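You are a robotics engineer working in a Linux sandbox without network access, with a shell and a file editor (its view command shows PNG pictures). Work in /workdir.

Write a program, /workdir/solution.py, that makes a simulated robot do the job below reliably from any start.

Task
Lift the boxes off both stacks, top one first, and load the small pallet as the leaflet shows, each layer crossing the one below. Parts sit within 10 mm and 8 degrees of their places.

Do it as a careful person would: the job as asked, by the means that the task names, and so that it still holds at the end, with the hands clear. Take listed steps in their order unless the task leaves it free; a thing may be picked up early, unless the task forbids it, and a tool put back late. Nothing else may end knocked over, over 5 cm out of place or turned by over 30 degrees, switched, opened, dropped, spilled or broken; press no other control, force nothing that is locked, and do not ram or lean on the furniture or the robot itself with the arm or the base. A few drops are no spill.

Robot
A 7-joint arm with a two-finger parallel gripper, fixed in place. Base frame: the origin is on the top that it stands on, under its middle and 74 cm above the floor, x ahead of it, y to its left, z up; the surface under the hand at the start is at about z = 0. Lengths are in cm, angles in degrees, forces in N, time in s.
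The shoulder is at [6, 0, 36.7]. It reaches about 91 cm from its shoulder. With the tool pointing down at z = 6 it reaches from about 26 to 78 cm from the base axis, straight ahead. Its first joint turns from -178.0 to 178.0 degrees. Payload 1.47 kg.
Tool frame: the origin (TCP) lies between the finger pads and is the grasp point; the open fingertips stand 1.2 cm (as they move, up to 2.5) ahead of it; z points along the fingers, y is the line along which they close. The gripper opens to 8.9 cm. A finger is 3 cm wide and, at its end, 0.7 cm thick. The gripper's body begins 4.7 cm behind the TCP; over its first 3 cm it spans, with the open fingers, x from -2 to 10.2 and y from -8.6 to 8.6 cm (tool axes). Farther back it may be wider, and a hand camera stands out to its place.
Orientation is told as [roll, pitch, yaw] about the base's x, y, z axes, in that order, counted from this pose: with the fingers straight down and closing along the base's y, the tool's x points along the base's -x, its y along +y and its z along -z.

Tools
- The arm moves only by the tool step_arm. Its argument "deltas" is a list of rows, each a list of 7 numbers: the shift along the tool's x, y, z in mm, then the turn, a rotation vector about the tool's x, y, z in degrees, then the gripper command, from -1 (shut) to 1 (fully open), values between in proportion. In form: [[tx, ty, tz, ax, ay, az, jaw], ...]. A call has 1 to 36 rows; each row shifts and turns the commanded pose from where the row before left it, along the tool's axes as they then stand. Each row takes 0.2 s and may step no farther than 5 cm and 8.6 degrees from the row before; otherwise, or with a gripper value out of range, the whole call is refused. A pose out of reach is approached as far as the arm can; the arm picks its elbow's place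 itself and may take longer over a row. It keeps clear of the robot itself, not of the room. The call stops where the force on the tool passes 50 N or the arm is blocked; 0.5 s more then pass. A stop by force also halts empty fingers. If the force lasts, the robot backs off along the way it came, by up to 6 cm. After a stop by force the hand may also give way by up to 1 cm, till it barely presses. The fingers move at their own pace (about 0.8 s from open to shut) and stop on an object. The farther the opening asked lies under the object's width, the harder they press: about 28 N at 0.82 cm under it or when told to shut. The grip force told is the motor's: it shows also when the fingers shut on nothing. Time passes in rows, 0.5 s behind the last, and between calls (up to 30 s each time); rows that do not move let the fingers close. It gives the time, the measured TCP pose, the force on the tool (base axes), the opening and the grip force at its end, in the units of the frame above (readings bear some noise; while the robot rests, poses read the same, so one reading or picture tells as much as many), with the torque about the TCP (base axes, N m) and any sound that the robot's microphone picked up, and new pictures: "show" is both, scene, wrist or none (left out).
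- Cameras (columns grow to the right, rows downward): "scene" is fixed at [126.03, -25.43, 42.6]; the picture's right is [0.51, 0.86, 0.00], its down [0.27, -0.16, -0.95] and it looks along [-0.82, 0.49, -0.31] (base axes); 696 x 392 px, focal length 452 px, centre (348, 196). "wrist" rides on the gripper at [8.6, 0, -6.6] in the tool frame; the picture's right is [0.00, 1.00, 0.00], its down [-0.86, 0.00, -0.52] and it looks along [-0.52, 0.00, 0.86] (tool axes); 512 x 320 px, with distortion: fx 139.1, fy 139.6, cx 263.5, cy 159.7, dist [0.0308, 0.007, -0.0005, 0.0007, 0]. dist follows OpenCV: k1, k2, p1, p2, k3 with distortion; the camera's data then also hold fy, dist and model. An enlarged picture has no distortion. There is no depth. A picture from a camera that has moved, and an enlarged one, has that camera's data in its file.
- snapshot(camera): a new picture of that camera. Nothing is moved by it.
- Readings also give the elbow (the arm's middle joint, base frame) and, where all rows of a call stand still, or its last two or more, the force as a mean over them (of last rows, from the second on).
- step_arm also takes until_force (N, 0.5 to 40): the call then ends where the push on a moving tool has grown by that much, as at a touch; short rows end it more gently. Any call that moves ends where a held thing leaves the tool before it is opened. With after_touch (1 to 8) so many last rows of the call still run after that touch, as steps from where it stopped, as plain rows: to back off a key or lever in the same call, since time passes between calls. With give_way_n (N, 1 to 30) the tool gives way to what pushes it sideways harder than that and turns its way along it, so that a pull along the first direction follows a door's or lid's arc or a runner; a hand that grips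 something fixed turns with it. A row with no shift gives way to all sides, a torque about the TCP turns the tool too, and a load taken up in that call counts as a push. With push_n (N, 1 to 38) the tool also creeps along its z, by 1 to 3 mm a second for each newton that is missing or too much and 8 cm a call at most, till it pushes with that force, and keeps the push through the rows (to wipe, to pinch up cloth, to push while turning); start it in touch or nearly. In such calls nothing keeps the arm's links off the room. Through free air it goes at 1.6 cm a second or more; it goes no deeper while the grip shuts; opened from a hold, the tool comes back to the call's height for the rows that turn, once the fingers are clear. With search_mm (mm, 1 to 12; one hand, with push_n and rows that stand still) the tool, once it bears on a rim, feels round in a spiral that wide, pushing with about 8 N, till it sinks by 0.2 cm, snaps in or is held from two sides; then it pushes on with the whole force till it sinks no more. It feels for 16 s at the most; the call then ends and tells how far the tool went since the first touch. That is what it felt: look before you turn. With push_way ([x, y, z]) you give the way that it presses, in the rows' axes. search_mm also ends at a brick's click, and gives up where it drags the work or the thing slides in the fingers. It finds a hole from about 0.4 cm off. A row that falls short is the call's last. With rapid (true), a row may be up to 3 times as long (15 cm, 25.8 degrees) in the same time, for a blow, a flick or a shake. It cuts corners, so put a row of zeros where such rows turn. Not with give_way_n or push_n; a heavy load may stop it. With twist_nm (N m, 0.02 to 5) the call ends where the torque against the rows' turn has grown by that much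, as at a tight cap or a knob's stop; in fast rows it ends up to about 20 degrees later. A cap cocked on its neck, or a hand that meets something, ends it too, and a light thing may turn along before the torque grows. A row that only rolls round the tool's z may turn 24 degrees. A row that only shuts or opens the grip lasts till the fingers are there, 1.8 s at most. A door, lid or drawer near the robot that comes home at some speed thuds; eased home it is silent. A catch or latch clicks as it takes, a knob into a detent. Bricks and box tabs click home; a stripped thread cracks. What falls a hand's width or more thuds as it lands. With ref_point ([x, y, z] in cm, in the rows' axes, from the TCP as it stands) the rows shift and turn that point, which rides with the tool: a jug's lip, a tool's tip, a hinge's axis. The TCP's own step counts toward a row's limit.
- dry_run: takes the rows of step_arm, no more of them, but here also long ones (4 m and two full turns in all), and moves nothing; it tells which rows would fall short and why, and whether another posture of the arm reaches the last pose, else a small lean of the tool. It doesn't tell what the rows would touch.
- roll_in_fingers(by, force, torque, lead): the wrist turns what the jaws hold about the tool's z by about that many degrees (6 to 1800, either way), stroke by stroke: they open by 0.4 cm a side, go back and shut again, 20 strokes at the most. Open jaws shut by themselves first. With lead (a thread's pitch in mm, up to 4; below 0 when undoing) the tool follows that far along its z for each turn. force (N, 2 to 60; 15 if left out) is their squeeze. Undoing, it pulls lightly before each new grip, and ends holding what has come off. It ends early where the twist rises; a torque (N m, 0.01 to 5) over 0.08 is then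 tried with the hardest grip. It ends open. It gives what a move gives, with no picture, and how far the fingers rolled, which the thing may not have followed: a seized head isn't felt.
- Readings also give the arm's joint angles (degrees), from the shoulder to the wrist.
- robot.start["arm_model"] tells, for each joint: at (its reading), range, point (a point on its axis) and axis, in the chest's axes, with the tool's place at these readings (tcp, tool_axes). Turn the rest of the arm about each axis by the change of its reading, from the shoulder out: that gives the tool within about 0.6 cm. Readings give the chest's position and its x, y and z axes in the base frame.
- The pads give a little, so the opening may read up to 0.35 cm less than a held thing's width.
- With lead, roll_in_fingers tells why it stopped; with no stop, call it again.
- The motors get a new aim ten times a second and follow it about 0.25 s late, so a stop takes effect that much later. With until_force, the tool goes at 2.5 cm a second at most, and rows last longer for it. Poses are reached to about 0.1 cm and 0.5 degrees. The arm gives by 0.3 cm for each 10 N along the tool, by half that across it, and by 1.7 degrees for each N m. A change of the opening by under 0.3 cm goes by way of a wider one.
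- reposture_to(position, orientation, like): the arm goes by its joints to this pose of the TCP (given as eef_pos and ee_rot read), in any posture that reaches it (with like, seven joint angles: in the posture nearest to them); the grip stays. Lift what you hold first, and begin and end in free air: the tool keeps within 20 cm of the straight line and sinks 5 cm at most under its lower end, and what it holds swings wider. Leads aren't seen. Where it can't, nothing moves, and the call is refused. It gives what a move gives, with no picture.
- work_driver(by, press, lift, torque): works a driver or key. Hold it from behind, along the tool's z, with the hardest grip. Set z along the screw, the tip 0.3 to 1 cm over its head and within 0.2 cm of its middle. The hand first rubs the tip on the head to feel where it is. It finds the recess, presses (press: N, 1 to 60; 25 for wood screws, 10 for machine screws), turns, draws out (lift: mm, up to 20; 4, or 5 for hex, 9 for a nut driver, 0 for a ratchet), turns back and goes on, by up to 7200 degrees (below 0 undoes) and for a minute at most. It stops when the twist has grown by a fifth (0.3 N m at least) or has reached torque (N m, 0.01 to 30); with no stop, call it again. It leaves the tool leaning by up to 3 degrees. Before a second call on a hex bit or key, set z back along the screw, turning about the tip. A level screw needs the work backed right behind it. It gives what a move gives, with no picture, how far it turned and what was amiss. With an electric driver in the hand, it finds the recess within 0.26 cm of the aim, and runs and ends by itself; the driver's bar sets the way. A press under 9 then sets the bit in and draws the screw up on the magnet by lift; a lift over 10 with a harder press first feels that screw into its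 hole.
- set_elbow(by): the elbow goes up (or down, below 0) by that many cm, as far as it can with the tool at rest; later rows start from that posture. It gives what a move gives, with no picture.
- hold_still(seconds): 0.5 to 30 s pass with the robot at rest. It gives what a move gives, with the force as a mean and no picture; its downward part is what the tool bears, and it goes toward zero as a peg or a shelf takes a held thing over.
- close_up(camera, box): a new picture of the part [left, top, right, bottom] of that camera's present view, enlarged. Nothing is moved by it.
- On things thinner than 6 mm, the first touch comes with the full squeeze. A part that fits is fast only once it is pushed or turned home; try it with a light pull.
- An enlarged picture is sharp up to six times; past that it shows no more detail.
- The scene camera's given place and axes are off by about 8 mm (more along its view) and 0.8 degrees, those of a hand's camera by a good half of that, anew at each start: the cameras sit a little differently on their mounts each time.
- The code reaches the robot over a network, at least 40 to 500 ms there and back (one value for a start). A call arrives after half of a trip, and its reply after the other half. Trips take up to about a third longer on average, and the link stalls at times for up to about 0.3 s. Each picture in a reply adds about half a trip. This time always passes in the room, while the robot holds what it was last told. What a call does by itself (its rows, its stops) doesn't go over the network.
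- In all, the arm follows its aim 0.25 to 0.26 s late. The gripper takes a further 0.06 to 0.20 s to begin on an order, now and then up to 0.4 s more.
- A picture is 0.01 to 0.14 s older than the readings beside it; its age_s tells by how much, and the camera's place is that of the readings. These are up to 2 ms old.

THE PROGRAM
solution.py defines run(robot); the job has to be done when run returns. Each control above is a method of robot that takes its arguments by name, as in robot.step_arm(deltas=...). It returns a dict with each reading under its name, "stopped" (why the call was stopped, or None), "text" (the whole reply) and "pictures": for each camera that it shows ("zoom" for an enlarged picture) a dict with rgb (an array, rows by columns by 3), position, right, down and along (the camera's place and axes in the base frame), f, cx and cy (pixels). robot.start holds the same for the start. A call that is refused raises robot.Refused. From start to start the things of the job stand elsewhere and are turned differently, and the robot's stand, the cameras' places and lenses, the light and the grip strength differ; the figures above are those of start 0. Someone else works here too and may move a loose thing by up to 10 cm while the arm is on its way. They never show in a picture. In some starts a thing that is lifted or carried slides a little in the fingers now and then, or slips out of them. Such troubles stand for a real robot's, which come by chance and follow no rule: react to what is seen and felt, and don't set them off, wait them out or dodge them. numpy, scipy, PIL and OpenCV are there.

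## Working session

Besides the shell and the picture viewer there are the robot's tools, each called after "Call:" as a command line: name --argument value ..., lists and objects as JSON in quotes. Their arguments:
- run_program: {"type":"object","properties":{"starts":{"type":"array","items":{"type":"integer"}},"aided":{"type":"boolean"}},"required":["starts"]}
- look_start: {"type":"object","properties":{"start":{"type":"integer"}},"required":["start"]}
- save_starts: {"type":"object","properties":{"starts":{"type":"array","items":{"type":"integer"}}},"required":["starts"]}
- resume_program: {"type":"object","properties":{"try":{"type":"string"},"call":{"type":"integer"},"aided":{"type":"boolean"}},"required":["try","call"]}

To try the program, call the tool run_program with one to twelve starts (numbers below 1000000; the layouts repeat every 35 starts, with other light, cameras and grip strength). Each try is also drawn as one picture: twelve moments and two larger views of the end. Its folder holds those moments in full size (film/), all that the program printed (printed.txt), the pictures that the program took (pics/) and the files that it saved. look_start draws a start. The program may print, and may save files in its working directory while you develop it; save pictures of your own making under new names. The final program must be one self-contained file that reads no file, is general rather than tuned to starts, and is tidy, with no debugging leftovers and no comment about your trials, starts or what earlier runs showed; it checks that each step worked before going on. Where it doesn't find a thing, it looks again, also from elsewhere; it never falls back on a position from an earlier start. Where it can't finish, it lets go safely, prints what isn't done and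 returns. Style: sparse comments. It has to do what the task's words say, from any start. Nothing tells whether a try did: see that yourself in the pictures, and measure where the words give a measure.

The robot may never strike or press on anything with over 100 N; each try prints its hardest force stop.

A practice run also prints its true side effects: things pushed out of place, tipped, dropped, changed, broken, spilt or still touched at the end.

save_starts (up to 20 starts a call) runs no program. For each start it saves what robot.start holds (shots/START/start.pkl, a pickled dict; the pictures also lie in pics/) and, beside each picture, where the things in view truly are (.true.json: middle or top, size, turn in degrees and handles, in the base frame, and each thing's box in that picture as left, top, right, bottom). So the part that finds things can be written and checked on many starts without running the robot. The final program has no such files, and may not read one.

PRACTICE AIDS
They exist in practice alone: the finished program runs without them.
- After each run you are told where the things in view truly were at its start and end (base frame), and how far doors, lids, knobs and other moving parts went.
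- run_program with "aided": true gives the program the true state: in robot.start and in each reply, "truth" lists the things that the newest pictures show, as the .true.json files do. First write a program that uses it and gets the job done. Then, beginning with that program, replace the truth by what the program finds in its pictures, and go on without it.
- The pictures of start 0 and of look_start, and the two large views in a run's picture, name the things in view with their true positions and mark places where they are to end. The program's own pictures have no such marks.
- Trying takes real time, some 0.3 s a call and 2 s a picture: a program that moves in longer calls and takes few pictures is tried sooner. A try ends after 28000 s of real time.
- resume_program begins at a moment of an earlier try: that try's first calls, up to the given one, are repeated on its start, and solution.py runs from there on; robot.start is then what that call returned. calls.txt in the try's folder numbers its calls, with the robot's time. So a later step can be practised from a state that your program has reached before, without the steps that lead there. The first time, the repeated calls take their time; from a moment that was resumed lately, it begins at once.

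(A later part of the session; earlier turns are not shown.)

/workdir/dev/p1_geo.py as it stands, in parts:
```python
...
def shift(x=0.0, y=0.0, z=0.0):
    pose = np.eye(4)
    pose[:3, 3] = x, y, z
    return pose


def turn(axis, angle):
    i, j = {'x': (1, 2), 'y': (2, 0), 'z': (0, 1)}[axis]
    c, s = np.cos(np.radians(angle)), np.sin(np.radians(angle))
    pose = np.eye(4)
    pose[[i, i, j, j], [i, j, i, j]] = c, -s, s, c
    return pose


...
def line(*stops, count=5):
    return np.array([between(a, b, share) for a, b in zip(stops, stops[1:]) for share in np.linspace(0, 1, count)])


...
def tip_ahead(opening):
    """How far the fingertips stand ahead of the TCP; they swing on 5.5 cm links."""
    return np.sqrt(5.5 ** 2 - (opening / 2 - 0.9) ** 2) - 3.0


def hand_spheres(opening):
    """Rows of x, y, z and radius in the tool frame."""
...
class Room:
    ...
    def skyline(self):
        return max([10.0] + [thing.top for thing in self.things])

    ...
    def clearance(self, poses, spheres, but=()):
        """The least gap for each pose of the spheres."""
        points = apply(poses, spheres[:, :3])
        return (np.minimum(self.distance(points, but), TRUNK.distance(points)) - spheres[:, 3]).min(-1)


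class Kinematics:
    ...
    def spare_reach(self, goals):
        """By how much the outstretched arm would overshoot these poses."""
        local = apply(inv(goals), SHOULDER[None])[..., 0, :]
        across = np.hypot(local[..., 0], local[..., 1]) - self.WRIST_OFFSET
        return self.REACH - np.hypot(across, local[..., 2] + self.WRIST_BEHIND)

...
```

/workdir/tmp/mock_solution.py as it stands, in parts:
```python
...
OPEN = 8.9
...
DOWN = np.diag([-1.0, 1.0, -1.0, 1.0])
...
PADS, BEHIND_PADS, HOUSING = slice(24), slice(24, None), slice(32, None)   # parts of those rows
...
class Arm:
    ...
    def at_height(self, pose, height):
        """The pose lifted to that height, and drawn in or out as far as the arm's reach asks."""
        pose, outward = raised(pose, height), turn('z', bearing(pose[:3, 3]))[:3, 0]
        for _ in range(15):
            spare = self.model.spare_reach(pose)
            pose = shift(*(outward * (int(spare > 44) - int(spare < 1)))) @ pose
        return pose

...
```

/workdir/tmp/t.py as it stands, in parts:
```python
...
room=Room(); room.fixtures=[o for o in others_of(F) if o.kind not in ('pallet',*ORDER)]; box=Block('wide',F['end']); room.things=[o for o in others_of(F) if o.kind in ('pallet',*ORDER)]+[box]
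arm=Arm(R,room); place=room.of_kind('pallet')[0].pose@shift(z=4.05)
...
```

```bash
cd /workdir/dev; cat p4_eye.py
```

```text
# ---------------------------------------------------------------- finding things

class Eye:
    SURE = 0.6

    def __init__(self, arm, room):
        self.arm, self.room, self.camera = arm, room, Camera()
        self.views, self.just_found = [], None

    def look(self):
        rows, columns = self.arm.robot.start['pictures']['wrist']['rgb'].shape[:2]
        picture = self.arm.robot.close_up(camera='wrist', box=[0, 0, columns, rows])['pictures']['zoom']
        return View(picture, self.camera, self.arm.pose, self.arm.opening)

    def look_at(self, point, distance, twist=0):
        """A list with one view from above the point, or with none where the arm can't get there."""
        arm = self.arm
        for slant in (0, 12, -12, 24, -24, 36, -36):
            pose = (shift(*point) @ turn('z', bearing(point)) @ turn('y', -slant) @ turn('z', twist)
                    @ shift(-7, 0, distance) @ turn('y', -15) @ turn('z', 180) @ DOWN)
            if not 2 < arm.model.spare_reach(pose) < 38 or radius(pose[:3, 3]) < 25 or pose[2, 3] < self.room.skyline() + 6:
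                continue
            _, trails = arm.options([[pose]])
            ease = arm.model.ease(trails, self.room, hand_spheres(OPEN))
            for i in np.argsort(np.abs(trails[:, 0, 2]) / 50 - np.minimum(ease, 4)):
                if ease[i] > 1 and arm.travel(trails[i, 0]):
                    return [self.look()]
        return []

    def sweep(self, point):
        """Views of the point, and then of ever more of the table around it."""
        yield from self.look_at(point * (1, 1, 0), 48)
        for reach, twist, angle in itertools.product((50, 72, 32), (0, 90), (-35, 35, 0)):
            spot = shift(SHOULDER[0]) @ turn('z', bearing(point) + angle) @ shift(reach)
            yield from self.look_at(spot[:3, 3], 48, twist)

    def vacant(self, points):
        gaps = [block.distance(points - (0, 0, 1)) for block in self.room.blocks()]
        return (radius(points) < 92) & (self.room.table.distance(points) < 0) & (np.min(gaps, 0) > -0.1)

    def survey(self):
        pallet = self.find_pallet()
        self.room.things.append(pallet)
        for angle in (-35, 35):
            self.views += self.look_at((shift(SHOULDER[0]) @ turn('z', bearing(pallet.centre) + angle) @ shift(52))[:3, 3], 48)
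        self.map_table(pallet)
        wide, = self.find(Block('wide', shift(z=16.9)), 1, pallet.centre)
        self.room.things += self.columns_under(wide)
        tops = self.find_columns(pallet.centre)
        blocks = [pallet, wide, *tops]
        adjust(blocks, [(view, block, *view.edges(block, 0.3, self.room.blocks(block)))
                        for view in self.views for block in blocks], camera=self.camera)

    def find_pallet(self):
        """Finds the pallet, and from several views of it how the camera sits on its mount."""
        ahead = shift(SHOULDER[0]) @ turn('z', bearing(self.arm.pose[:3, 3])) @ shift(48)
        for first in self.sweep(ahead[:3, 3]):
            self.camera.balance(first.image)
            for score, pallet in scan(Block('pallet', shift(z=1.55)), [first], STAND, self.vacant)[:1]:
                if score < self.SURE:
                    continue
                self.views, seen = [first], []
                for twist in (90, 0, -90):
                    self.views += self.look_at(pallet.centre, 32, twist)
                for view in self.views:
                    own = Block('pallet', pallet.pose)
                    if locate(own, [view], STAND, (2, 2, 4)) > self.SURE:
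                        seen.append((view, pallet, *view.edges(own, 0.3, STAND)))
                if len(seen) > 2:
                    adjust([pallet], seen, camera=self.camera)
                    return pallet
        raise Trouble('the pallet was not found')

    def map_table(self, pallet):
        """Finds the leaflet, the table's outline and the wall, which stands on the leaflet's side."""
        sheet, more = Block('leaflet', shift(z=13.3) @ turn('x', 60)), self.sweep(pallet.centre)
        while True:
            found = scan(sheet, self.views, STAND, lambda points: np.linalg.norm(points - pallet.centre, axis=-1) < 60)
            if found and found[0][0] > self.SURE:
                break
            self.views.append(next(more, None))
            if self.views[-1] is None:
                raise Trouble('the leaflet was not found')
        leaflet = found[0][1]
        frame = shift(z=-pallet.centre[2]) @ pallet.pose
        frame = frame @ turn('z', 180 * ((leaflet.centre - pallet.centre) @ frame[:3, 1] < 0))
        grid = plane(np.arange(-110, 110), np.arange(-70, 110), 0)
        blue = np.any([view.likeness(apply(frame, grid), 'table', STAND) > 0.6 for view in self.views], 0)
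        patches = ndimage.label(ndimage.binary_opening(blue, np.ones((3, 3))))[0]
        top = grid[patches == np.bincount(patches[patches > 0]).argmax()]
        low, high = top.min(0), np.maximum(top.max(0), apply(inv(frame), leaflet.centre[None])[0] + (0, 15, 0))
        self.room.bare = apply(frame, top)
        self.room.table = Block('table', frame @ shift(*(low + high) / 2), high - low + (10, 0, 200))
        self.room.fixtures += [leaflet, Block('wall', frame @ shift(0, high[1] + 5), (240, 10, 130))]

    def columns_under(self, wide):
        """The two columns run one way or the other: the table can't show through the right pair."""
        pairs = [[Block('brown', wide.pose @ turn('z', angle) @ shift(0, y, -4.9)) for y in (-4.65, 4.65)]
                 for angle in (0, 90)]
        blue = []
        for pair in pairs:
            points = np.array([apply(shift(z=height - 9.6) @ box.pose, box.skin((27, 12, 1)) * 0.97)
                               for box in pair for height in (0.1, 0.5, 1, 2, 4, 7, 10)])
            blue.append(sum((view.blueness(points, STAND) > 0.1).sum() for view in self.views))
        return [box for pair, count in zip(pairs, blue) if count < 2 * min(blue) + 10
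                for top in pair for box in [top, *self.column_under(top)]]

    @staticmethod
    def column_under(top):
        return [Block(kind, shift(z=-4.8 * level) @ top.pose) for level, kind in enumerate(LAYERS) if level]

    def find_columns(self, point):
        tops = self.find(Block('brown', shift(z=12)), 2, point)
        for top in tops:
            self.room.things += self.column_under(top)
        return tops

    def uncover(self, point):
        """Enters the columns that the wide box has stood on."""
        self.room.things = [thing for thing in self.room.things
                            if thing.kind not in LAYERS or np.linalg.norm((thing.centre - point)[:2]) > 8]
        self.views = []
        self.find_columns(point)

    def find(self, shape, count, point):
        """Picks things like the shape out from afar, checks each from close by and enters it in the room."""
        found, more = [], self.sweep(point)
        while True:
            hits = scan(shape, self.views[-8:], self.room.blocks(), self.vacant) if self.views else []
            for score, block in hits[:count + 1]:
                if score > 0.5 and self.vacant(block.centre) and (self.check(block) or self.check(block, 90)):
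                    self.room.things.append(block)
                    found.append(block)
                    if len(found) == count:
                        return found
            self.views.append(next(more, None))
            if self.views[-1] is None:
                raise Trouble(f'a {shape.kind} box was not found')

    def look_down(self, point, distance, twist=0, offsets=((0, 6), (0, -6))):
        """Views from above the point and a little aside of it."""
        distance, frame = max(distance, self.room.skyline() + 10 - point[2]), turn('z', bearing(point))[:3, :2]
        return [view for offset in offsets for view in self.look_at(point + frame @ offset, distance, twist)]

    def look_round(self, point):
        return self.look_down(point, 22, offsets=((0, 14), (13, 4), (2, -14), (-13, -3), (0, 0)))

    def check(self, box, twist=0, least=SURE):
        views = self.look_down(box.centre, 20 + box.half[1], twist)
        self.views += views
        return bool(views) and self.confirm(box, views, least)

    def confirm(self, box, views, least=SURE):
        """Tells whether the box shows about where it is thought to be, and if so puts its pose right."""
        seen, others = Block(box.kind, box.pose), self.room.blocks(box)
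        fits = [(locate(seen, views, others), seen)]
        for along in (-6, -3, 3, 6) if fits[0][0] < 0.85 else ():
            slid = Block(box.kind, seen.pose @ shift(along))
            fits.append((locate(slid, views, others) - 0.05, slid))
        score, seen = best_of(fits)
        if score > least:
            box.pose = seen.pose
        return score > least

    def recover(self, box):
        """Finds a box again that may have been moved or have fallen."""
        self.views, self.just_found = [], box
        if tilt_of(box.pose) < 1 and self.check(box, least=0.85):
            return
        for offset in (0, 0), (0, 22), (0, -22), (20, 0), (-20, 0):
            point = box.centre + turn('z', bearing(box.centre))[:3, :2] @ offset
            views = self.look_round(point)
            score, seen = hunt(box, views, self.room, point, 26) if views else (0, box)
            if score > 0.5:
                if np.linalg.norm((seen.centre - point)[:2]) > 6:
                    views = self.look_round(seen.centre) or views
                score, seen = hunt(box, views, self.room, seen.centre, 4)
            if score > self.SURE:
                return self.enter(box, seen, views)
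        raise Trouble(f'a {box.kind} box was not found')

    def enter(self, box, seen, views):
        """Takes over the pose in which a lost box was seen; what it stood on may have gone along."""
        below, before = self.room.beneath(box), box.pose
        floors = np.array([0] + [thing.top for thing in self.room.things if thing is not box]) + box.half[2]
        level = floors[np.abs(floors - seen.centre[2]).argmin()]
        box.pose = shift(*seen.centre[:2], level) @ turn('z', yaw_of(seen.pose))
        if steps_needed(box.pose, seen.pose, 0.8, 8) > 1 or not self.confirm(box, views):
            box.pose = seen.pose
        elif self.room.distance(apply(box.pose, box.skin((5, 3, 1)) * 0.5 - (0, 0, 3)), [box]).min() > 0.3:
            for thing in below:
                thing.pose = box.pose @ inv(before) @ thing.pose

    def face(self, kind, pose, size, anywhere=False):
        """The true pose of a face that should lie there, square to the fingers; None if it doesn't show.

        It may have slid down, and just after the grip it may lie anywhere along its length.
        """
        def guess(x=0.0, down=0.0):
            moved = shift(z=-down) @ pose @ shift(x)
            beyond = apply(inv(moved), views[0].pose[None, :3, 3])[0, 0]
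            return Block(kind, moved, size, np.sign(beyond) * (abs(beyond) > size[0] / 2 + 1.5))

        views = [self.look()]
        same, near = guess(), guess()
        fits = [(support(same, views, []) + 0.08, same), (refine(near, views, [], PITCHED) + 0.04, near)]
        for x, down, slant, doubt in [(0, 0.8, 6, 0), (0, 2.2, 6, 0), (0, 0, 30, 0.04),
                                      *((x, 0, 6, 0.04) for x in (-2, 2, -4.5, 4.5) if anywhere)]:
            if best_of(fits)[0] < 1 - doubt:
                off = guess(x, down)
                score = locate(off, views, [], (1.5 if x else 0.6, 1, slant), PITCHED)
                fits.append((score - doubt - 0.005 * min(tilt_of(inv(pose) @ off.pose), 10), off))
        score, seen = best_of(fits)
        return seen.pose if score > self.SURE else None
```

```bash
cd /workdir/dev; cat p6_job.py; cat x_dev.py; cat tmp/t.py 2>/dev/null || cat ../tmp/t.py
```

```text
# ---------------------------------------------------------------- the job

class Job:
    def __init__(self, robot):
        self.room = Room()
        self.arm = Arm(robot, self.room)
        self.eye = Eye(self.arm, self.room)
        self.undone = list(ORDER)

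    @property
    def pallet(self):
        return self.room.of_kind('pallet')[0]

    def work(self):
        self.eye.survey()
        source = self.load_wide()
        self.undone.remove('wide')
        self.eye.uncover(source)
        for kind in LAYERS:
            self.load_layer(kind)
            self.undone.remove(kind)

    def begin(self, plans):
        """Takes the hand to the start of the best plan that it can get to."""
        for plan, posture in plans:
            if self.arm.travel(posture):
                return plan
        raise Trouble('the arm has no way to get at a box')

    def let_go(self):
        """Sets down what the hand may hold, draws it back and opens it."""
        arm = self.arm
        if arm.holds(4.8):
            arm.move(shift(z=3 - arm.aim[2, 3]) @ arm.aim, step=0.5, until_force=3)
            arm.grip(8.0)
        arm.move(arm.aim @ shift(z=-6), step=1.5, until_force=15)
        arm.grip(OPEN)

    def load_wide(self):
        """Gives the place that the wide box came from."""
        box, place = self.room.of_kind('wide')[0], self.pallet.pose @ shift(z=4.05)
        source = box.centre
        for attempt in range(9):
            try:
                if box.top > 12:
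                    self.carry_wide(box, place)
                else:
                    self.push(plan_centring(self.arm, self.room, box, place))
            except Trouble:
                self.let_go()
            self.eye.recover(box)
            if misfit(box, place) < 1 + attempt / 7:
                return source
            source = box.centre if box.top > 12 else source
        raise Trouble('the wide box does not lie at its place')

    def carry_wide(self, box, place):
        arm = self.arm
        move = self.begin(plan_wide(arm, self.room, box, place))
        arm.go(move.before)
        arm.settle(move.before)
        face = self.eye.face('wide', move.source @ move.FACE, FLANK)
        if face is None or steps_needed(face, move.source @ move.FACE, 1, 5) > 1:
            raise Trouble('the wide box is not where it was')
        arm.go(move.take, step=1, until_force=8)
        arm.grip(0)
        arm.go(shift(z=1.5) @ move.take, step=0.5)
        arm.go(raised(move.take, 25), step=2.5)
        self.feel_wide(move)
        arm.go(shift(z=12) @ move.land, step=2.5)
        box.pose = move.place
        self.feel_wide(move)
        arm.go(shift(z=2.5) @ move.land, step=2.5)
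        arm.move(shift(z=-2) @ move.land, step=0.3, until_force=1.5)
        arm.grip(5.6)
        openings = list(np.linspace(5.6, OPEN, 9)[1:])
        arm.play([move.opened(arm.aim, opening, 5.6) for opening in openings], openings)
        *arc, out = move.lowering(arm.aim)
        arm.move(*arc, step=0.7, until_force=6)
        arm.go(out, step=0.6)
        arm.go(raised(out, 22))

    def feel_wide(self, move):
        """Finds out how the wide box sits in the fingers."""
        if not self.arm.holds(5):
            raise Trouble('the wide box is not in the hand')
        expected = self.arm.pose @ inv(move.hold) @ move.FACE
        face = self.eye.face('wide', expected, FLANK)
        if face is not None and steps_needed(face, expected, 1.2, 4) > 1:
            move.hold = move.FACE @ inv(face) @ self.arm.pose

    def push(self, plans):
        arm = self.arm
        arm.jaw, above, start, end = self.begin(plans)
        arm.go(above, above, step=2)
        arm.go(start, step=1, until_force=5)
        arm.settle(start)
        arm.go(end, end, step=0.4, until_force=12)
        arm.go(shift(z=4) @ between(end, start, 0.5), step=1)

    def load_layer(self, kind):
        boxes, places = self.room.of_kind(kind), slots(self.pallet, kind)
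        tries = dict.fromkeys(boxes, 0)
        for _ in range(24):
            if kind == 'white':
                self.draw_in()
            tasks = self.tasks(tries, places)
            if not tasks:
                self.inspect(boxes)
                tasks = self.tasks(tries, places)
                if not tasks:
                    return
            box, plans = self.choose(tasks)
            if not plans:
                self.free([(box, free) for box, free in tasks if box.top < 6])
                continue
            tries[box] += min(misfit(box, slot) for slot in places) < 4
            if not self.bring(box, plans):
                self.inspect([other for other in boxes if other is not box and self.pallet.distance(other.centre * (1, 1, 0)) < 3])
        raise Trouble(f'the {kind} boxes do not sit at their places')

    def choose(self, tasks):
        """The first carton that can go to a place, or else one that can be set down to be gripped anew."""
        for (box, places), direct in [(task, direct) for direct in (True, False) for task in tasks]:
            if direct and not box.tumbled:
                plans = plan_carton(self.arm, self.room, box, places)
            else:
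                plans = plan_setting_down(self.arm, self.room, box)
            if plans:
                return box, plans
        return None, []

    def bring(self, box, plans):
        grip, place = self.begin(plans)
        try:
            (self.turn_carton if box.tumbled else self.carry_carton)(box, grip, place)
            return True
        except Trouble:
            if self.arm.jaw == 0 and np.linalg.norm((self.arm.pose[:3, 3] - box.centre)[:2]) > 9:
                box.pose = shift(*self.arm.pose[:2, 3], box.centre[2]) @ turn('z', yaw_of(box.pose))
            self.let_go()
            self.eye.recover(box)
            return False

    def draw_in(self):
        """A bottom carton that lies far out is set down nearer, before the load grows into the arm's way."""
        for box in self.room.of_kind('green'):
            if radius(box.centre) > FAR and not self.room.covered(box):
                plans = plan_setting_down(self.arm, self.room, box)
                if plans:
                    self.bring(box, plans)

    def free(self, tasks):
        for box, places in tasks:
            plans = plan_freeing(self.arm, self.room, box, places)
            if plans:
                try:
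                    self.push(plans)
                except Trouble:
                    self.let_go()
                box.pose = shift(*(plans[0][0][3] - plans[0][0][2])[:3, 3] * 0.8) @ box.pose
                return self.eye.recover(box)
        raise Trouble('the hand has no way to get at a box')

    def tasks(self, tries, places):
        """The cartons that have yet to be moved, the most urgent first, each with the places open to it."""
        loose, free, crooked = list(tries), [], []
        for place in places:
            box = min(tries, key=lambda box: misfit(box, place))
            if misfit(box, place) > 6:
                free.append(place)
                continue
            loose.remove(box)
            if misfit(box, place) > 1 + 0.25 * tries[box]:
                crooked.append((box, [place]))
        loose.sort(key=lambda box: min(np.linalg.norm((box.centre - self.pallet.centre)[:2]), 90 - radius(box.centre)))
        tasks = crooked + [(box, free) for box in loose]
        return sorted(tasks, key=lambda task: self.room.covered(task[0]) - (tilt_of(task[0].pose) > 5))

    def inspect(self, boxes):
        views = self.eye.look_down(np.append(self.pallet.centre[:2], boxes[0].top), 22) if boxes else []
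        for box in boxes:
            if not (views and self.eye.confirm(box, views)):
                self.eye.recover(box)

    def carry_carton(self, box, grip, place):
        arm, planned = self.arm, box.pose
        self.hover(box, grip)
        trusted, self.eye.just_found = self.eye.just_found is box, None
        if not (self.eye.confirm(box, [self.eye.look()]) or trusted):
            raise Trouble('the carton is not where it was')
        if steps_needed(planned, box.pose, 0.8, 4) > 1:
            return
        height = self.pick(box, grip, place)
        hold = self.feel_carton(box, grip.held(arm.opening), anywhere=True)
        outward, source = (place - self.pallet.pose)[:2, 3], box.pose
        for goal, margin in ((place, 0.45), (place, 1.5), (source, 0)):
            arm.go(raised(goal, height) @ hold)
            box.pose = goal
            hold = self.feel_carton(box, hold)
            if self.lay(goal @ hold, shift(*(margin * outward / np.linalg.norm(outward)))):
                break
            arm.go(raised(arm.aim, height + hold[2, 3]), step=1.5)
        if goal is source or not self.eye.confirm(box, [self.eye.look()]):
            raise Trouble('the carton did not get to its place')

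    def turn_carton(self, box, grip, place):
        arm = self.arm
        self.hover(box, grip)
        height = self.pick(box, grip, place)
        put = place @ grip.held(arm.opening)
        arm.go(shift(z=height - place[2, 3]) @ put, step=2)
        box.pose = place
        arm.move(shift(z=-2) @ put, step=0.5, until_force=2.5)
        arm.grip(8.0)
        arm.go(arm.aim @ shift(z=-8), step=1.5)
        self.eye.recover(box)

    def hover(self, box, grip):
        self.arm.jaw = OPEN if grip.roll or tilt_of(box.pose) > 1 else 8.0
        self.arm.go(box.pose @ grip.take @ shift(z=-8.5))

    def pick(self, box, grip, place):
        """Grips the carton and lifts it. Gives the height at which its middle is to pass."""
        arm, take, height = self.arm, box.pose @ grip.take, carry_height(self.room, box, box.pose, place) + 2
        arm.go(take @ shift(z=-6))
        arm.go(take, step=1.2, until_force=8)
        arm.settle(take)
        arm.grip(0)
        if not arm.holds(grip.breadth):
            raise Trouble('the fingers did not get the carton')
        arm.go(box.pose @ grip.lifted, step=0.8)
        arm.go(arm.at_height(take, take[2, 3] + height - box.centre[2]), step=2.5)
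        return height

    def feel_carton(self, box, hold, anywhere=False):
        """Finds out how the carton sits in the fingers."""
        if not self.arm.holds(5.6):
            raise Trouble('the carton is not in the hand')
        expected = self.arm.pose @ inv(hold)
        top = self.eye.face(box.kind, expected, LID, anywhere)
        return hold if top is None or steps_needed(top, expected, 0.35, 2.5) < 1 else inv(top) @ self.arm.pose

    def lay(self, put, outside):
        """Comes down a little outside the place, slides in, and lets go once the carton is borne there."""
        arm, low = self.arm, shift(z=0.8) @ put
        arm.go(raised(outside @ low, arm.aim[2, 3]))
        if not arm.move(outside @ low, step=1, until_force=5):
            if arm.aim[2, 3] > low[2, 3] + 2.5:
                return False
            low = raised(low, arm.aim[2, 3] + 0.6)
        if not arm.move(low, step=0.5, until_force=12):
            return False
        arm.settle(low)
        if arm.move(shift(z=-3) @ arm.aim, step=0.25, until_force=2.5):
            return False
        arm.grip(8.0)
        arm.go(put @ shift(z=-8), step=2)
        return True


def run(robot):
    job = Job(robot)
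    try:
        job.work()
    except (Trouble, robot.Refused) as trouble:
        job.let_go()
        print(f"Stopped: {trouble}. Not done: loading the {', '.join(job.undone)} boxes.")
    job.arm.move(job.arm.at_height(job.arm.aim, 36), until_force=15)


# DEV harness
import pickle, time, traceback
np.set_printoptions(precision=2, suppress=True, linewidth=250)
KIND={'wide':'wide','brow':'brown','whit':'white','gree':'green','smal':'pallet'}
class D: f=None; truth=[]; pics=[]; arm=None; fits=[]; last={}
def log(*a):
    print('%.0f'%D.arm.reading['clock'],*a,file=D.f,flush=True)
def truth_err(kind,pose,size=None):
    if kind=='wide' and size is not None and size[1]<3: pose=pose@inv(WideMove.FACE)
    T=[t for t in D.truth if KIND.get(t['name'][:4])==kind]
    if not T: return 'no truth'
    t=min(T,key=lambda t:np.linalg.norm(t['centre']-pose[:3,3]))
    e=pose[:3,3]-t['centre']
    return 'err %.2f %s yaw %.1f tilt %.0f/%s'%(np.linalg.norm(e),e,wrap(yaw_of(pose)-t['yaw'],90 if kind=='wide' else 180),tilt_of(pose),t['tilt'])
_look=Eye.look
def look(self):
    rows, columns = self.arm.robot.start['pictures']['wrist']['rgb'].shape[:2]
    r=self.arm.robot.close_up(camera='wrist', box=[0, 0, columns, rows]); D.truth=r.get('truth',[])
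    p=r['pictures']['zoom']; D.pics.append((p,self.arm.pose,self.arm.opening,D.truth,self.arm.reading['clock']))
    v=View(p,self.camera,self.arm.pose,self.arm.opening); v.n=len(D.pics)-1
    return v
Eye.look=look
_locate=locate
def locate(block,views,others,spans=(1.5,1.5,8),ways=FLAT):
    p0=block.pose; s=_locate(block,views,others,spans,ways)
    import sys
    who=sys._getframe(1).f_code.co_name
    if who!='scan' or s>0.5:
        d=difference(p0,block.pose)
        log('    %s<%s %s pic %s sup %.2f moved %s %s | %s'%(who,sys._getframe(2).f_code.co_name,block.kind,[v.n for v in views],s,d[0]@p0[:3,:3],d[1].round(0),truth_err(block.kind,block.pose,block.half) if who!='scan' else block.centre))
    if who!='scan':
        c=views[0].camera
        D.fits.append(dict(who=who+'<'+sys._getframe(2).f_code.co_name,kind=block.kind,size=2*block.half,start=p0,end=block.pose,pics=[v.n for v in views],others=[(o.kind,o.pose,2*o.half) for o in others],spans=spans,ways=ways,mount=c.mount,cast=c.cast,sup=s))
    return s
_hunt=hunt
def hunt(box,views,room,point,span):
    s,b=_hunt(box,views,room,point,span); c=views[0].camera
    log('    hunt',box.kind,'pic',[v.n for v in views],'span',span,'score %.2f'%s,b.centre,'up',b.pose[2,:3],truth_err(b.kind,b.pose))
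    D.fits.append(dict(who='hunt',kind=box.kind,size=2*box.half,start=shift(*point),end=b.pose,pics=[v.n for v in views],others=[(o.kind,o.pose,2*o.half) for o in room.blocks(box)],spans=span,ways=None,mount=c.mount,cast=c.cast,sup=s))
    return s,b
def traced(cls,name,describe=lambda *a:''):
    f=getattr(cls,name)
    def g(self,*a,**k):
        log(name,describe(self,*a))
        try: return f(self,*a,**k)
        except Trouble as e:
            if not getattr(e,'told',0):
                e.told=1; r=D.arm.reading; tb=traceback.extract_tb(e.__traceback__)
                log('!! TROUBLE',e,'|',[t.line[:60] for t in tb if t.name not in('g','go')][-1],r['eef_pos'],'o',r['opening'],'F',r['contact_force'],r.get('sound',''))
            raise
    setattr(cls,name,g)
traced(Job,'carry_carton',lambda s,b,g,p:'%s %s o%g R%d p%.0f -> %s q %s'%(b.kind,b.centre,g.offset,g.roll,np.degrees(np.arcsin(-g.lean[0,2])),p[:2,3],D.arm.joints[0].round().astype(int)))
for n in('turn_carton','carry_wide','push','let_go','inspect','load_wide','load_layer'): traced(Job,n)
for n in('survey','recover','find','map_table'): traced(Eye,n)
_begin=Job.begin
def begin(self,plans):
    p=_begin(self,plans)
    if isinstance(p,WideMove): log('   wide plan depth %.1f tilt %d skew %.0f heading %.0f'%(p.depth,p.tilt,np.degrees(np.arctan2(p.hold[1,2],p.hold[0,2])),wrap(yaw_of(p.place)-yaw_of(self.pallet.pose))),D.arm.joints[0].round())
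    return p
Job.begin=begin
_play=Arm.play
def play(self,poses,jaws=None,**k):
    ok=_play(self,poses,jaws,**k); r=self.reading
    if r.get('sound') or (not ok and k.get('until_force',9)>2.6): log('      stop:',(r['stopped'] or '')[:70],r['eef_pos'],'goal',poses[-1][:3,3],'F',r['contact_force'],'o',r['opening'],r.get('sound') or '')
    return ok
Arm.play=play
_init=Job.__init__
class Spy:
    def __init__(s,r): s.r=r
    def __getattr__(s,n): return getattr(s.r,n)
    def reposture_to(s,**k):
        try: return s.r.reposture_to(**k)
        except s.r.Refused as e:
            log('      refused',str(e)[:200],D.arm.joints[0].round(),np.round(k['like']),np.round(k['position'])); raise
def init(self,robot):
    _init(self,Spy(robot)); D.arm=self.arm; D.job=self
Job.__init__=init
def verdict(robot):
    T={}
    for src in [p[3] for p in D.pics[:8]]+[robot.snapshot(camera='scene').get('truth',[])]:
        for t in src:
            if 'pallet' in t['name'][:12] and 'leaf' not in t['name']: T['pallet']=t
    if not T: return
    pal=Block('pallet',shift(*T['pallet']['centre'])@turn('z',T['pallet']['yaw'])); out=[]
    S=robot.snapshot(camera='scene').get('truth',[])+robot.snapshot(camera='wrist').get('truth',[])
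    for kind in ORDER:
        places=[pal.pose@shift(z=4.05)] if kind=='wide' else [s@shift(-LAYERS[kind]*0.125,-0.125) for s in slots(pal,kind)]
        seen=[t for t in S if KIND.get(t['name'][:4])==kind]; es=[]
        for p in places:
            t=min(seen,key=lambda t:np.linalg.norm(t['centre']-p[:3,3]),default=None)
            es.append('-' if t is None else '%.2f/%.0f'%(np.linalg.norm((t['centre']-p[:3,3])[:2])+max(0,abs(t['centre'][2]-p[2,3])-.3),abs(wrap(t['yaw']-yaw_of(p),90 if kind=='wide' else 180))+t['tilt']))
        out.append(kind[0]+' '+' '.join(es))
    log('VERDICT pallet',(D.job.pallet.centre-pal.centre)[:2],' | '.join(out))
_run=run
def run(robot):
    D.f=open('log.txt','w'); D.pics=[]; D.fits=[]; t=time.process_time()
    try: _run(robot)
    except Exception as e: log(traceback.format_exc()); print('CRASH',repr(e)[:100])
    finally:
        try: verdict(robot)
        except Exception as e: log('no verdict',repr(e))
        c=D.job.eye.camera; log('END cpu %.0f pics %d'%(time.process_time()-t,len(D.pics)),D.job.undone,'mount',*difference(np.eye(4),c.mount),'cast',c.cast,[(b.kind,b.centre,2*b.half) for b in D.job.room.fixtures[2:]+[D.job.room.table]])
        pickle.dump((D.pics,D.fits),open('pics.pkl','wb'))
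exec(open('/workdir/dev/rep.py').read().split("if __name__")[0])
P,FF=pickle.load(open(glob.glob('/workdir/runs/021*148/pics.pkl')[-1],'rb'))
F=[F for F in FF if F['pics']==[17,18]][0]
class R: start=pickle.load(open('/workdir/shots/8/start.pkl','rb'))
room=Room(); room.fixtures=[o for o in others_of(F) if o.kind not in ('pallet',*ORDER)]; box=Block('wide',F['end']); room.things=[o for o in others_of(F) if o.kind in ('pallet',*ORDER)]+[box]
arm=Arm(R,room); place=room.of_kind('pallet')[0].pose@shift(z=4.05)
_b=best_first
def best_first(arm,choices,*a,**k):
    print('choices',len(choices)); 
    if choices:
        w,t=arm.options([c[1] for c in choices]); print(w,arm.model.ease(t,room,a[1],a[0]))
    return _b(arm,choices,*a,**k)
for side in range(0,360,90):
    box.pose=place@turn('z',side)@shift(-0.8); print(side,box.centre,len(plan_centring(arm,room,box,place)))
print([(t.kind,t.centre,yaw_of(t.pose).round()) for t in room.things if t.kind in('brown','pallet')])
```

```bash
cd /workdir/dev; cat ed.py; cat g.sh; cat mm.sh; cat mock.py; ls tmp ../tmp 2>/dev/null | head -80; cat rep.py | head -30
```

```text
def sub(f,a,b):
    s=open('/workdir/dev/'+f).read(); assert s.count(a)==1,(f,a,s.count(a)); open('/workdir/dev/'+f,'w').write(s.replace(a,b))
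def between(f,a,b,new):
    s=open('/workdir/dev/'+f).read(); i=s.index(a); j=s.index(b,i) if b else len(s); open('/workdir/dev/'+f,'w').write(s[:i]+new+s[j:])
#!/bin/sh
for r in /workdir/runs/$1*; do echo "== $(basename $r) refused $(grep -c refused $r/log.txt) carries $(grep -c ' carry_carton ' $r/log.txt) $(cat $r/printed.txt | head -2)"; grep -E "!!|stop:|END|Trace| push |VERDICT" $r/log.txt | sed 's/ mount.*//' | cut -c1-${2:-200} | head -${3:-14}; done
#!/bin/sh
# mm.sh EVENTS K...
ev=$1; shift; cp /workdir/solution.py /workdir/tmp/mock_solution.py
echo "$@" | tr ' ' '\n' | OMP_NUM_THREADS=1 xargs -P2 -n1 python3 /workdir/dev/mock.py "$ev" 2>&1 | cut -c1-260
"""Crude kinematic stand-in with a ray-cast camera, to exercise rarely used paths offline."""
import sys,pickle,time,os,traceback
import numpy as np
src=open('/workdir/tmp/mock_solution.py').read(); exec(src); exec(open('/workdir/dev/x_layouts.py').read())
COL={'wide':(190,175,130),'brown':(180,142,95),'white':(215,215,208),'green':(68,122,85),'pallet':(170,158,134),'leaflet':(200,200,192),'table':(75,103,126),'plate':(40,40,42),'wall':(130,140,148)}
NAME={'wide':'wide flat','brown':'brown g','white':'white c','green':'green f','pallet':'small pallet'}
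class Mock:
    class Refused(Exception): pass
    def __init__(s,k,seed,events):
        s.rng=np.random.default_rng(seed); s.start=pickle.load(open(f'/workdir/shots/{k}/start.pkl','rb')); s.K=Kinematics(s.start); T=LAYOUTS[k]
        s.things=[Block(KIND[t['name'][:4]],shift(*t['centre'])@turn('z',t['yaw'])) for t in T if t['name'][:4] in KIND]
        s.pal=P=[t for t in s.things if t.kind=='pallet'][0]; bench=s.bench=shift(*P.centre[:2])@turn('z',yaw_of(P.pose)); L=[t for t in T if 'leaflet' in t['name']]
        lp=shift(*L[0]['centre'][:2])@turn('z',L[0]['yaw']) if L else bench@shift(16,30)
        s.fix=[Block('leaflet',lp@shift(0,-1.5,13.3)@turn('x',60)),Block('wall',bench@shift(0,61),(240,10,130)),Block('table',bench@shift(0,16,-2),(170,80,4))]
        s.q=np.array([s.start['joint angles']],float); s.aim=s.tool; s.open=OPEN; s.held=None; s.clock=0; s.events=dict(events); s.picks=0; s.notes=[]; s.due=None; s.worst=9
    tool=property(lambda s:s.K.forward(s.q)[0][0])
    def read(s,stopped=None,**k):
        t=s.tool; return dict(eef_pos=t[:3,3].round(2).tolist(),ee_rot=Rotation.from_matrix((t@DOWN)[:3,:3]).as_euler('xyz',degrees=True).tolist(),opening=s.open,stopped=stopped,clock=s.clock,contact_force=[0,0,0],truth=[dict(name=NAME[b.kind],centre=b.centre.copy(),yaw=yaw_of(b.pose),tilt=round(tilt_of(b.pose))) for b in s.things],**{'joint angles':s.q[0].tolist()},**k)
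    def gap(s,pts,but): return np.min([b.distance(pts) for b in s.things+s.fix if b not in but],0)
    def drop(s,b,roll=0):
        b.pose=shift(*b.centre)@turn('z',yaw_of(b.pose))@turn('x',90*round((np.degrees(np.arctan2(b.pose[2,1],b.pose[2,2]))+roll)/90))
        h=np.abs(b.pose[2,:3])@b.half
        for _ in range(60):
            pts=apply(b.pose,b.skin((9,5,5))*0.97)*(1,1,0); under=[(t.top,t) for t in s.things if t is not b and t.centre[2]<b.centre[2] and t.distance(pts+(0,0,t.centre[2])).min()<0]
            top,t=max(under,key=lambda u:u[0],default=(0,None))
            if t is None or min(u.distance(np.append(b.centre[:2],u.centre[2])) for z,u in under if z>top-0.5)<0.6: break
            d=(b.centre-t.centre)*(1,1,0); b.pose=shift(*d/np.linalg.norm(d)*0.5)@b.pose
        b.pose=shift(z=top+h-b.centre[2])@b.pose
    def jaws(s,w):
        t=s.tool
        if s.held and w>s.open+0.2:
            b=s.held[0]; s.held=None
            if b.kind=='wide' and tilt_of(b.pose)>5:
                far=apply(b.pose,b.skin((3,3,2))); c=apply(b.pose,np.array([[0,0,-2.5]]))[0]; low=far[np.argsort(far[:,2])[:3]].mean(0); d=(c-low)*(1,1,0); b.pose=shift(*(low+d/np.linalg.norm(d)*9.25+s.rng.normal(0,.3,3)+(0,0,3)))@turn('z',yaw_of(shift()@b.pose)); s.ghost=b
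            s.drop(b)
        if s.held: return
        if w<3:
            for b in s.things:
                p=apply(t,np.array([[0,y,tip_ahead(6)-0.3] for y in np.linspace(-s.open/2,s.open/2,41)])); ins=b.distance(p)<0
                if b.kind!='pallet' and ins.any() and not(ins[0] or ins[-1]):
                    ax=np.abs(t[:3,1]@b.pose[:3,:3]).argmax(); y=b.pose[:3,ax]*np.sign(b.pose[:3,ax]@t[:3,1]); R=np.eye(4); R[:3,:3]=Rotation.align_vectors([t[:3,1]],[y])[0].as_matrix()
                    c=b.centre.copy(); pose=shift(*c)@R@shift(*-c)@b.pose; rel=inv(t)@pose; rel[1,3]=0; s.held=(b,rel); s.open=2*b.half[ax]; s.picks+=1; s.due=s.events.pop(s.picks,None); s.since=0; s.lifted=False; return
        s.open=w
    ghost=None
    def put(s,pose):
        s.q=s.K.approach(s.q,pose[None],8)[0]
        if s.held: s.held[0].pose=s.tool@s.held[1]
    def touch(s):
        h=hand_spheres(s.open); but=[s.held[0]] if s.held else [s.ghost]; pts=apply(s.tool,h[:,:3]); g=(s.gap(pts,but)-h[:,3]).min()
        if s.held and s.lifted: b=s.held[0]; g=min(g,s.gap(apply(b.pose,b.skin((14,7,2))),but).min())
        return g
    def step_arm(s,deltas,until_force=None):
        assert 1<=len(deltas)<=36
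        for r in deltas:
            assert np.linalg.norm(r[:3])<=50 and np.linalg.norm(r[3:6])<=8.6 and abs(r[6])<=1.0001,r
            a=s.aim; b=a@nudge(np.r_[np.array(r[:3])/10,r[3:6]]); s.jaws((r[6]+1)/2*OPEN); n=int(np.linalg.norm(r[:3])/(1.5 if until_force else 15))+1; s.clock+=0.2
            for i in range(n):
                g0=s.touch() if until_force else 0; p0=s.tool; s.aim=between(a,b,(i+1)/n); s.put(s.aim); d=(s.tool-p0)[:3,3]
                if s.held: s.since+=np.linalg.norm(d); s.lifted|=s.since>6
                if until_force and until_force>=12 and not s.held and abs(d[2])<0.05:
                    h=hand_spheres(s.open); pts=apply(s.tool,h[:,:3])
                    for t in s.things:
                        if t.kind!='pallet' and (t.distance(pts)-h[:,3]).min()<0.05: t.pose=shift(*d[:2])@t.pose
                    continue
                g=s.touch()
                if until_force and g<-0.03 and g<g0: return s.read('force')
                if g<-0.5 and not until_force and s.worst>g+0.3: s.worst=g; s.notes.append('HIT %.1f at %.0fs'%(g,s.clock))
            if s.held and s.due and s.since>s.due[1]:
                e,_,*a=s.due; s.due=None; box=s.held[0]; s.notes.append('%s %s at %.0fs'%(e,box.kind,s.clock))
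                if e=='slide': s.held=(box,s.held[1]@shift(a[0],0,a[1])@turn('y',a[2]))
                else:
                    s.held=None; s.open=0.0; box.pose=shift(*s.rng.normal(0,1,2))@box.pose@turn('z',s.rng.normal(0,15)); s.drop(box,*a); s.notes[-1]+=' -> %s'%box.centre.round()
        s.clock+=0.6; return s.read()
    def reposture_to(s,position,orientation,like):
        for q in np.linspace(s.q[0],like,12):
            s.q=q[None]
            if s.touch()<-0.3: s.notes.append('HIT swing %.0fs'%s.clock); break
        s.q=np.array([like]); s.aim=s.tool; s.clock+=2.5; s.ghost=None
        for b in s.things:
            if 'move' in s.events and b.kind=='green' and b.top<6 and s.picks>=s.events['move'] and b.distance(s.aim[:3,3]*(1,1,0))<8:
                old=b.pose
                for _ in range(50):
                    b.pose=shift(*(turn('z',s.rng.uniform(0,360))[:3,0]*s.rng.uniform(4,10)))@old@turn('z',s.rng.normal(0,10))
                    if s.gap(apply(b.pose,b.skin((9,5,1))),[b]).min()>0.5 and STAND[0].distance(apply(b.pose,b.skin())).min()>0.5 and radius(b.centre)<83: s.notes.append('moved to %s'%b.centre.round()); break
                else: b.pose=old
                del s.events['move']
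        return s.read()
    def snapshot(s,camera): return s.read()
    def close_up(s,camera,box):
        t=s.tool; R=np.array([[0,1,0],[-.857,0,-.515],[-.515,0,.857]]).T; R=t[:3,:3]@R; e=apply(t,CAMERA)[0]; f=145.
        rays=plane(np.arange(512)-256.,np.arange(320)-160.,f).reshape(-1,3)@R.T; depth=np.full(len(rays),1e9); rgb=np.tile(np.float32([185,190,205]),(len(rays),1))
        P=s.pal; parts=[b for b in s.things if b is not P]+s.fix+STAND[:1]+[Block('pallet',P.pose@shift(x,0,1.3),(3.2,20,0.5)) for x in np.linspace(-8.4,8.4,5)]+[Block('plate',P.pose@shift(z=-1),(19,19,1))]
        for b in parts:
            o=(e-b.centre)@b.pose[:3,:3]; r=(rays@b.pose[:3,:3]).T+1e-9; a,c=(-b.half-o)[:,None]/r,(b.half-o)[:,None]/r; near=np.minimum(a,c); t0=near.max(0); hit=(t0<np.maximum(a,c).min(0))&(t0>0)&(t0<depth)
            depth[hit]=t0[hit]; ax=near[:,hit].argmax(0); rgb[hit]=np.array(COL[b.kind])*(0.55+0.45*np.abs(b.pose[2,ax]))[:,None]
        im=cv2.GaussianBlur(rgb.reshape(320,512,3),(0,0),0.6)+s.rng.normal(0,1.5,(320,512,3))
        return s.read(pictures={'zoom':dict(rgb=im.clip(0,255).astype(np.uint8),position=e,right=R[:,0],down=R[:,1],along=R[:,2],f=f,cx=256.,cy=160.)})
if __name__=='__main__':
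    ev=eval(sys.argv[1])
    for k in map(int,sys.argv[2:]):
        os.makedirs(f'/workdir/tmp/m{k}',exist_ok=True); os.chdir(f'/workdir/tmp/m{k}'); rng=np.random.default_rng(k+int(os.environ.get('SEED',0))); t=time.time()
        m=Mock(k%35,k,ev(rng) if callable(ev) else ev); run(m); L=open('log.txt').read().splitlines()
        v=[l for l in L if 'VERDICT' in l]; worst=max(float(x.split('/')[0]) for x in v[0].split(']')[1].split() if '/' in x) if v else -1
        print(k,'%.0fs'%(time.time()-t),'worst %.2f'%worst,'troubles',sum('!!' in l for l in L),'push',sum(' push ' in l for l in L),m.notes,flush=True)
../tmp:
C.pkl
H.pkl
a.png
a.txt
b.txt
dbg.py
dbg2.py
dbg3.py
dr.py
gb.pkl
k0.py
lay.py
lay2.py
lf.py
m0
m0.png
m1
m1.png
m10
m11
m12
m13
m14
m15
m16
m17
m18
m19
m2
m20
m21
m22
m23
m24
m25
m26
m27
m28
m29
m3
m30
m31
m32
m33
m34
m4
m5
m6
m7
m8
m9
mock_all.txt
mock_solution.py
mont.py
ov.py
p3_old.py
raw.py
s.png
sol_par.py
sv.py
t.py
t_par.py
tm.py
v.py
import pickle,sys,glob,time
for n in ('p1_geo','p2_arm','p3_view','p4_eye','p5_plan','p6_job'): exec(open(f'/workdir/dev/{n}.py').read())
np.set_printoptions(precision=2,suppress=True,linewidth=200)
sys.path.insert(0,'/workdir/dev'); from sheet import sheet
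KIND={'wide':'wide','brow':'brown','whit':'white','gree':'green','smal':'pallet'}
def load(run): return pickle.load(open(glob.glob(f'/workdir/runs/{run}*/pics.pkl')[-1],'rb'))
def views_of(P,F):
    cam=Camera(); cam.mount,cam.cast=F['mount'],F['cast']
    return [View(P[n][0],cam,P[n][1],P[n][2]) for n in F['pics']]
def true_of(P,F):
    T=[t for t in P[F['pics'][-1]][3] if KIND.get(t['name'][:4])==F['kind']]
    return min(T,key=lambda t:np.linalg.norm(t['centre']-F['start'][:3,3])) if T else None
def others_of(F): return [Block(*o) for o in F['others']]
def draw(view,blocks,S=1.25,edges=None,text='',raw=None,truth=()):
    im=cv2.resize(np.nan_to_num(view.image[...,::-1],nan=90).astype(np.uint8) if raw is None else np.ascontiguousarray(raw[...,::-1]),None,fx=S,fy=S,interpolation=cv2.INTER_CUBIC)
    for bs,col in((truth,(0,255,0)),(blocks,(0,0,255))):
      for b in bs:
        for p in view.pixels(apply(b.pose,rim(b,0.5)[0])): cv2.circle(im,tuple(np.clip((p+.5)*S,-99,9999).astype(int)),1,col,-1)
    if edges:
      for b in blocks:
        for p in view.edges(b,edges,[])[1]: cv2.circle(im,tuple(((p+.5)*S).astype(int)),2,(255,0,0),-1)
    cv2.putText(im,text,(4,int(310*S)),0,0.6,(0,255,255),2)
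    return im
if __name__=='__main__':
    P,FF=load(sys.argv[1]); ims=[]
    for n in map(int,sys.argv[2:]):
        Fs=[F for F in FF if F['pics']==[n]]
        if not Fs:
            ims.append(cv2.resize(np.ascontiguousarray(P[n][0]['rgb'][...,::-1]),None,fx=1.25,fy=1.25)); continue
        F=Fs[0]; v=views_of(P,F)[0]
```

```bash
cd /workdir/dev; cat >> ../tmp/t.py <<'E'
for side in range(0,360,90):
  frame=place@turn('z',side); box.pose=frame@shift(-0.8)
  for opening in (OPEN,3.5):
    hand=hand_spheres(opening)
    for lat in (0,):
      out=[]
      for lean,flip in itertools.product((0,20,40,52,60),(0,180)):
        edge=frame@shift(-9.5,lat,2.5); length=0.8
        end = edge @ turn('y', lean) @ shift(-1.5, 0, tip_ahead(opening) - 3.4 + lean / 28) @ turn('z', flip) @ DOWN
        start = shift(*(-(length + 1 - lean / 120) * edge[:3, 0])) @ end
        route = [arm.at_height(start, room.skyline() + 4), shift(z=4) @ start, start, end]
        out.append('%d/%d %.1f %.1f %.1f %.0f'%(lean,flip,room.clearance(line(*route[1:]), hand, [box]).min(),room.clearance(line(*route[:2]), hand, [box]).min(), room.clearance(line(*route[:3]), hand[BEHIND_PADS]).min(),arm.model.spare_reach(np.array(route)).min()))
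      print(side,opening,' | '.join(out))
E
python3 ../tmp/t.py
```

```text
choices 6
[0 0 0 1 1 1 2 2 2 3 3 4 4 5 5] [ 1.53  1.53  1.53  0.71  0.71 -0.98  4.23  4.19  4.22  0.41  2.19  0.28  2.87  0.29  3.2 ]
0 [41.86  9.53  5.6 ] 11
choices 7
[0 0 0 1 1 1 2 2 2 3 3 3 4 4 4 5 5 5 6 6 6] [ 5.54  5.54  5.54  5.54  2.91  5.54  5.58  5.58  5.58  5.58  5.58  5.58  3.84  3.29  4.46  1.68  0.94  2.45  0.6  -0.06  1.38]
90 [42.99  9.53  5.6 ] 20
choices 0
180 [42.99 10.66  5.6 ] 0
choices 7
[0 0 0 1 1 1 2 2 2 3 3 3 4 4 4 5 5 5 6 6 6] [ 3.81  3.81  3.81  3.8   3.8   3.8   4.65  2.63  5.    5.09  5.08  5.    2.46  0.76  5.05  1.88  0.07  4.81  1.67 -0.23  4.73]
270 [41.86 10.66  5.6 ] 19
[('pallet', array([42.42, 10.1 ,  1.55]), np.float64(45.0)), ('brown', array([28.59, -6.49, 12.  ]), np.float64(149.0)), ('brown', array([ 23.86, -14.49,  12.  ]), np.float64(149.0)), ('brown', array([61.38, 12.04, 12.  ]), np.float64(134.0)), ('brown', array([57.69, 28.12, 12.  ]), np.float64(139.0))]
0 8.9 0/0 -3.3 0.7 -3.3 43 | 0/180 1.6 3.0 1.8 43 | 20/0 0.7 3.0 0.7 37 | 20/180 2.6 3.0 0.7 37 | 40/0 3.4 3.4 2.9 29 | 40/180 2.9 3.4 -2.1 29 | 52/0 4.0 4.0 2.7 24 | 52/180 1.0 4.0 -4.0 24 | 60/0 3.8 4.5 2.4 21 | 60/180 -0.3 3.7 -4.5 21
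0 3.5 0/0 -2.1 1.9 -2.1 43 | 0/180 1.6 3.7 2.4 43 | 20/0 1.9 3.7 1.9 36 | 20/180 2.6 3.7 1.9 36 | 40/0 3.7 4.1 2.9 28 | 40/180 3.7 4.1 -1.2 28 | 52/0 4.2 4.6 2.7 23 | 52/180 1.8 4.6 -3.2 23 | 60/0 3.7 5.1 2.4 20 | 60/180 0.3 4.3 -4.7 20
90 8.9 0/0 1.6 3.7 2.4 26 | 0/180 1.6 3.7 2.4 26 | 20/0 2.6 4.2 2.7 31 | 20/180 2.6 4.2 0.7 31 | 40/0 3.4 4.3 2.9 34 | 40/180 2.9 4.3 -2.1 34 | 52/0 3.4 4.1 2.7 35 | 52/180 1.0 4.1 -4.0 35 | 60/0 3.4 3.9 2.4 34 | 60/180 -0.3 3.7 -4.5 34
90 3.5 0/0 1.6 5.3 2.4 26 | 0/180 1.6 5.3 2.4 26 | 20/0 2.6 5.6 2.7 32 | 20/180 2.6 5.6 1.9 32 | 40/0 3.7 5.7 2.9 35 | 40/180 3.7 5.7 -1.2 35 | 52/0 4.2 5.6 2.7 35 | 52/180 1.8 5.6 -3.2 35 | 60/0 4.5 5.5 2.4 35 | 60/180 0.3 4.3 -4.7 35
180 8.9 0/0 -3.3 -0.6 -3.3 23 | 0/180 -2.1 -0.6 -2.1 23 | 20/0 -0.7 -0.4 -0.7 29 | 20/180 -0.7 -0.4 -0.7 29 | 40/0 -0.3 -0.2 1.3 33 | 40/180 -0.3 -0.2 -2.1 33 | 52/0 -0.3 -0.2 2.6 35 | 52/180 -0.3 -0.2 -4.0 35 | 60/0 -0.1 -0.1 2.4 35 | 60/180 -0.3 -0.1 -4.5 35
180 3.5 0/0 -2.1 0.2 -2.1 23 | 0/180 -1.2 0.2 -1.2 23 | 20/0 -0.1 1.0 -0.1 30 | 20/180 -0.1 1.0 -0.1 30 | 40/0 1.6 2.4 1.6 34 | 40/180 1.6 2.4 -1.2 34 | 52/0 2.4 2.5 2.7 36 | 52/180 1.8 2.5 -3.2 36 | 60/0 2.5 2.5 2.4 36 | 60/180 0.3 2.5 -4.7 36
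270 8.9 0/0 1.6 5.8 2.4 38 | 0/180 1.6 5.8 2.4 38 | 20/0 2.6 6.9 2.7 36 | 20/180 2.6 6.9 0.7 36 | 40/0 3.7 8.0 2.9 31 | 40/180 2.9 6.9 -2.1 31 | 52/0 4.2 8.4 2.7 27 | 52/180 1.0 5.0 -4.0 27 | 60/0 4.5 8.7 2.4 25 | 60/180 -0.3 3.7 -4.5 25
270 3.5 0/0 1.6 5.8 2.4 38 | 0/180 1.6 5.8 2.4 38 | 20/0 2.6 6.9 2.7 36 | 20/180 2.6 6.9 1.9 36 | 40/0 3.7 8.0 2.9 31 | 40/180 3.7 7.8 -1.2 31 | 52/0 4.2 8.4 2.7 27 | 52/180 1.8 5.8 -3.2 27 | 60/0 4.5 8.7 2.4 24 | 60/180 0.3 4.3 -4.7 24
```

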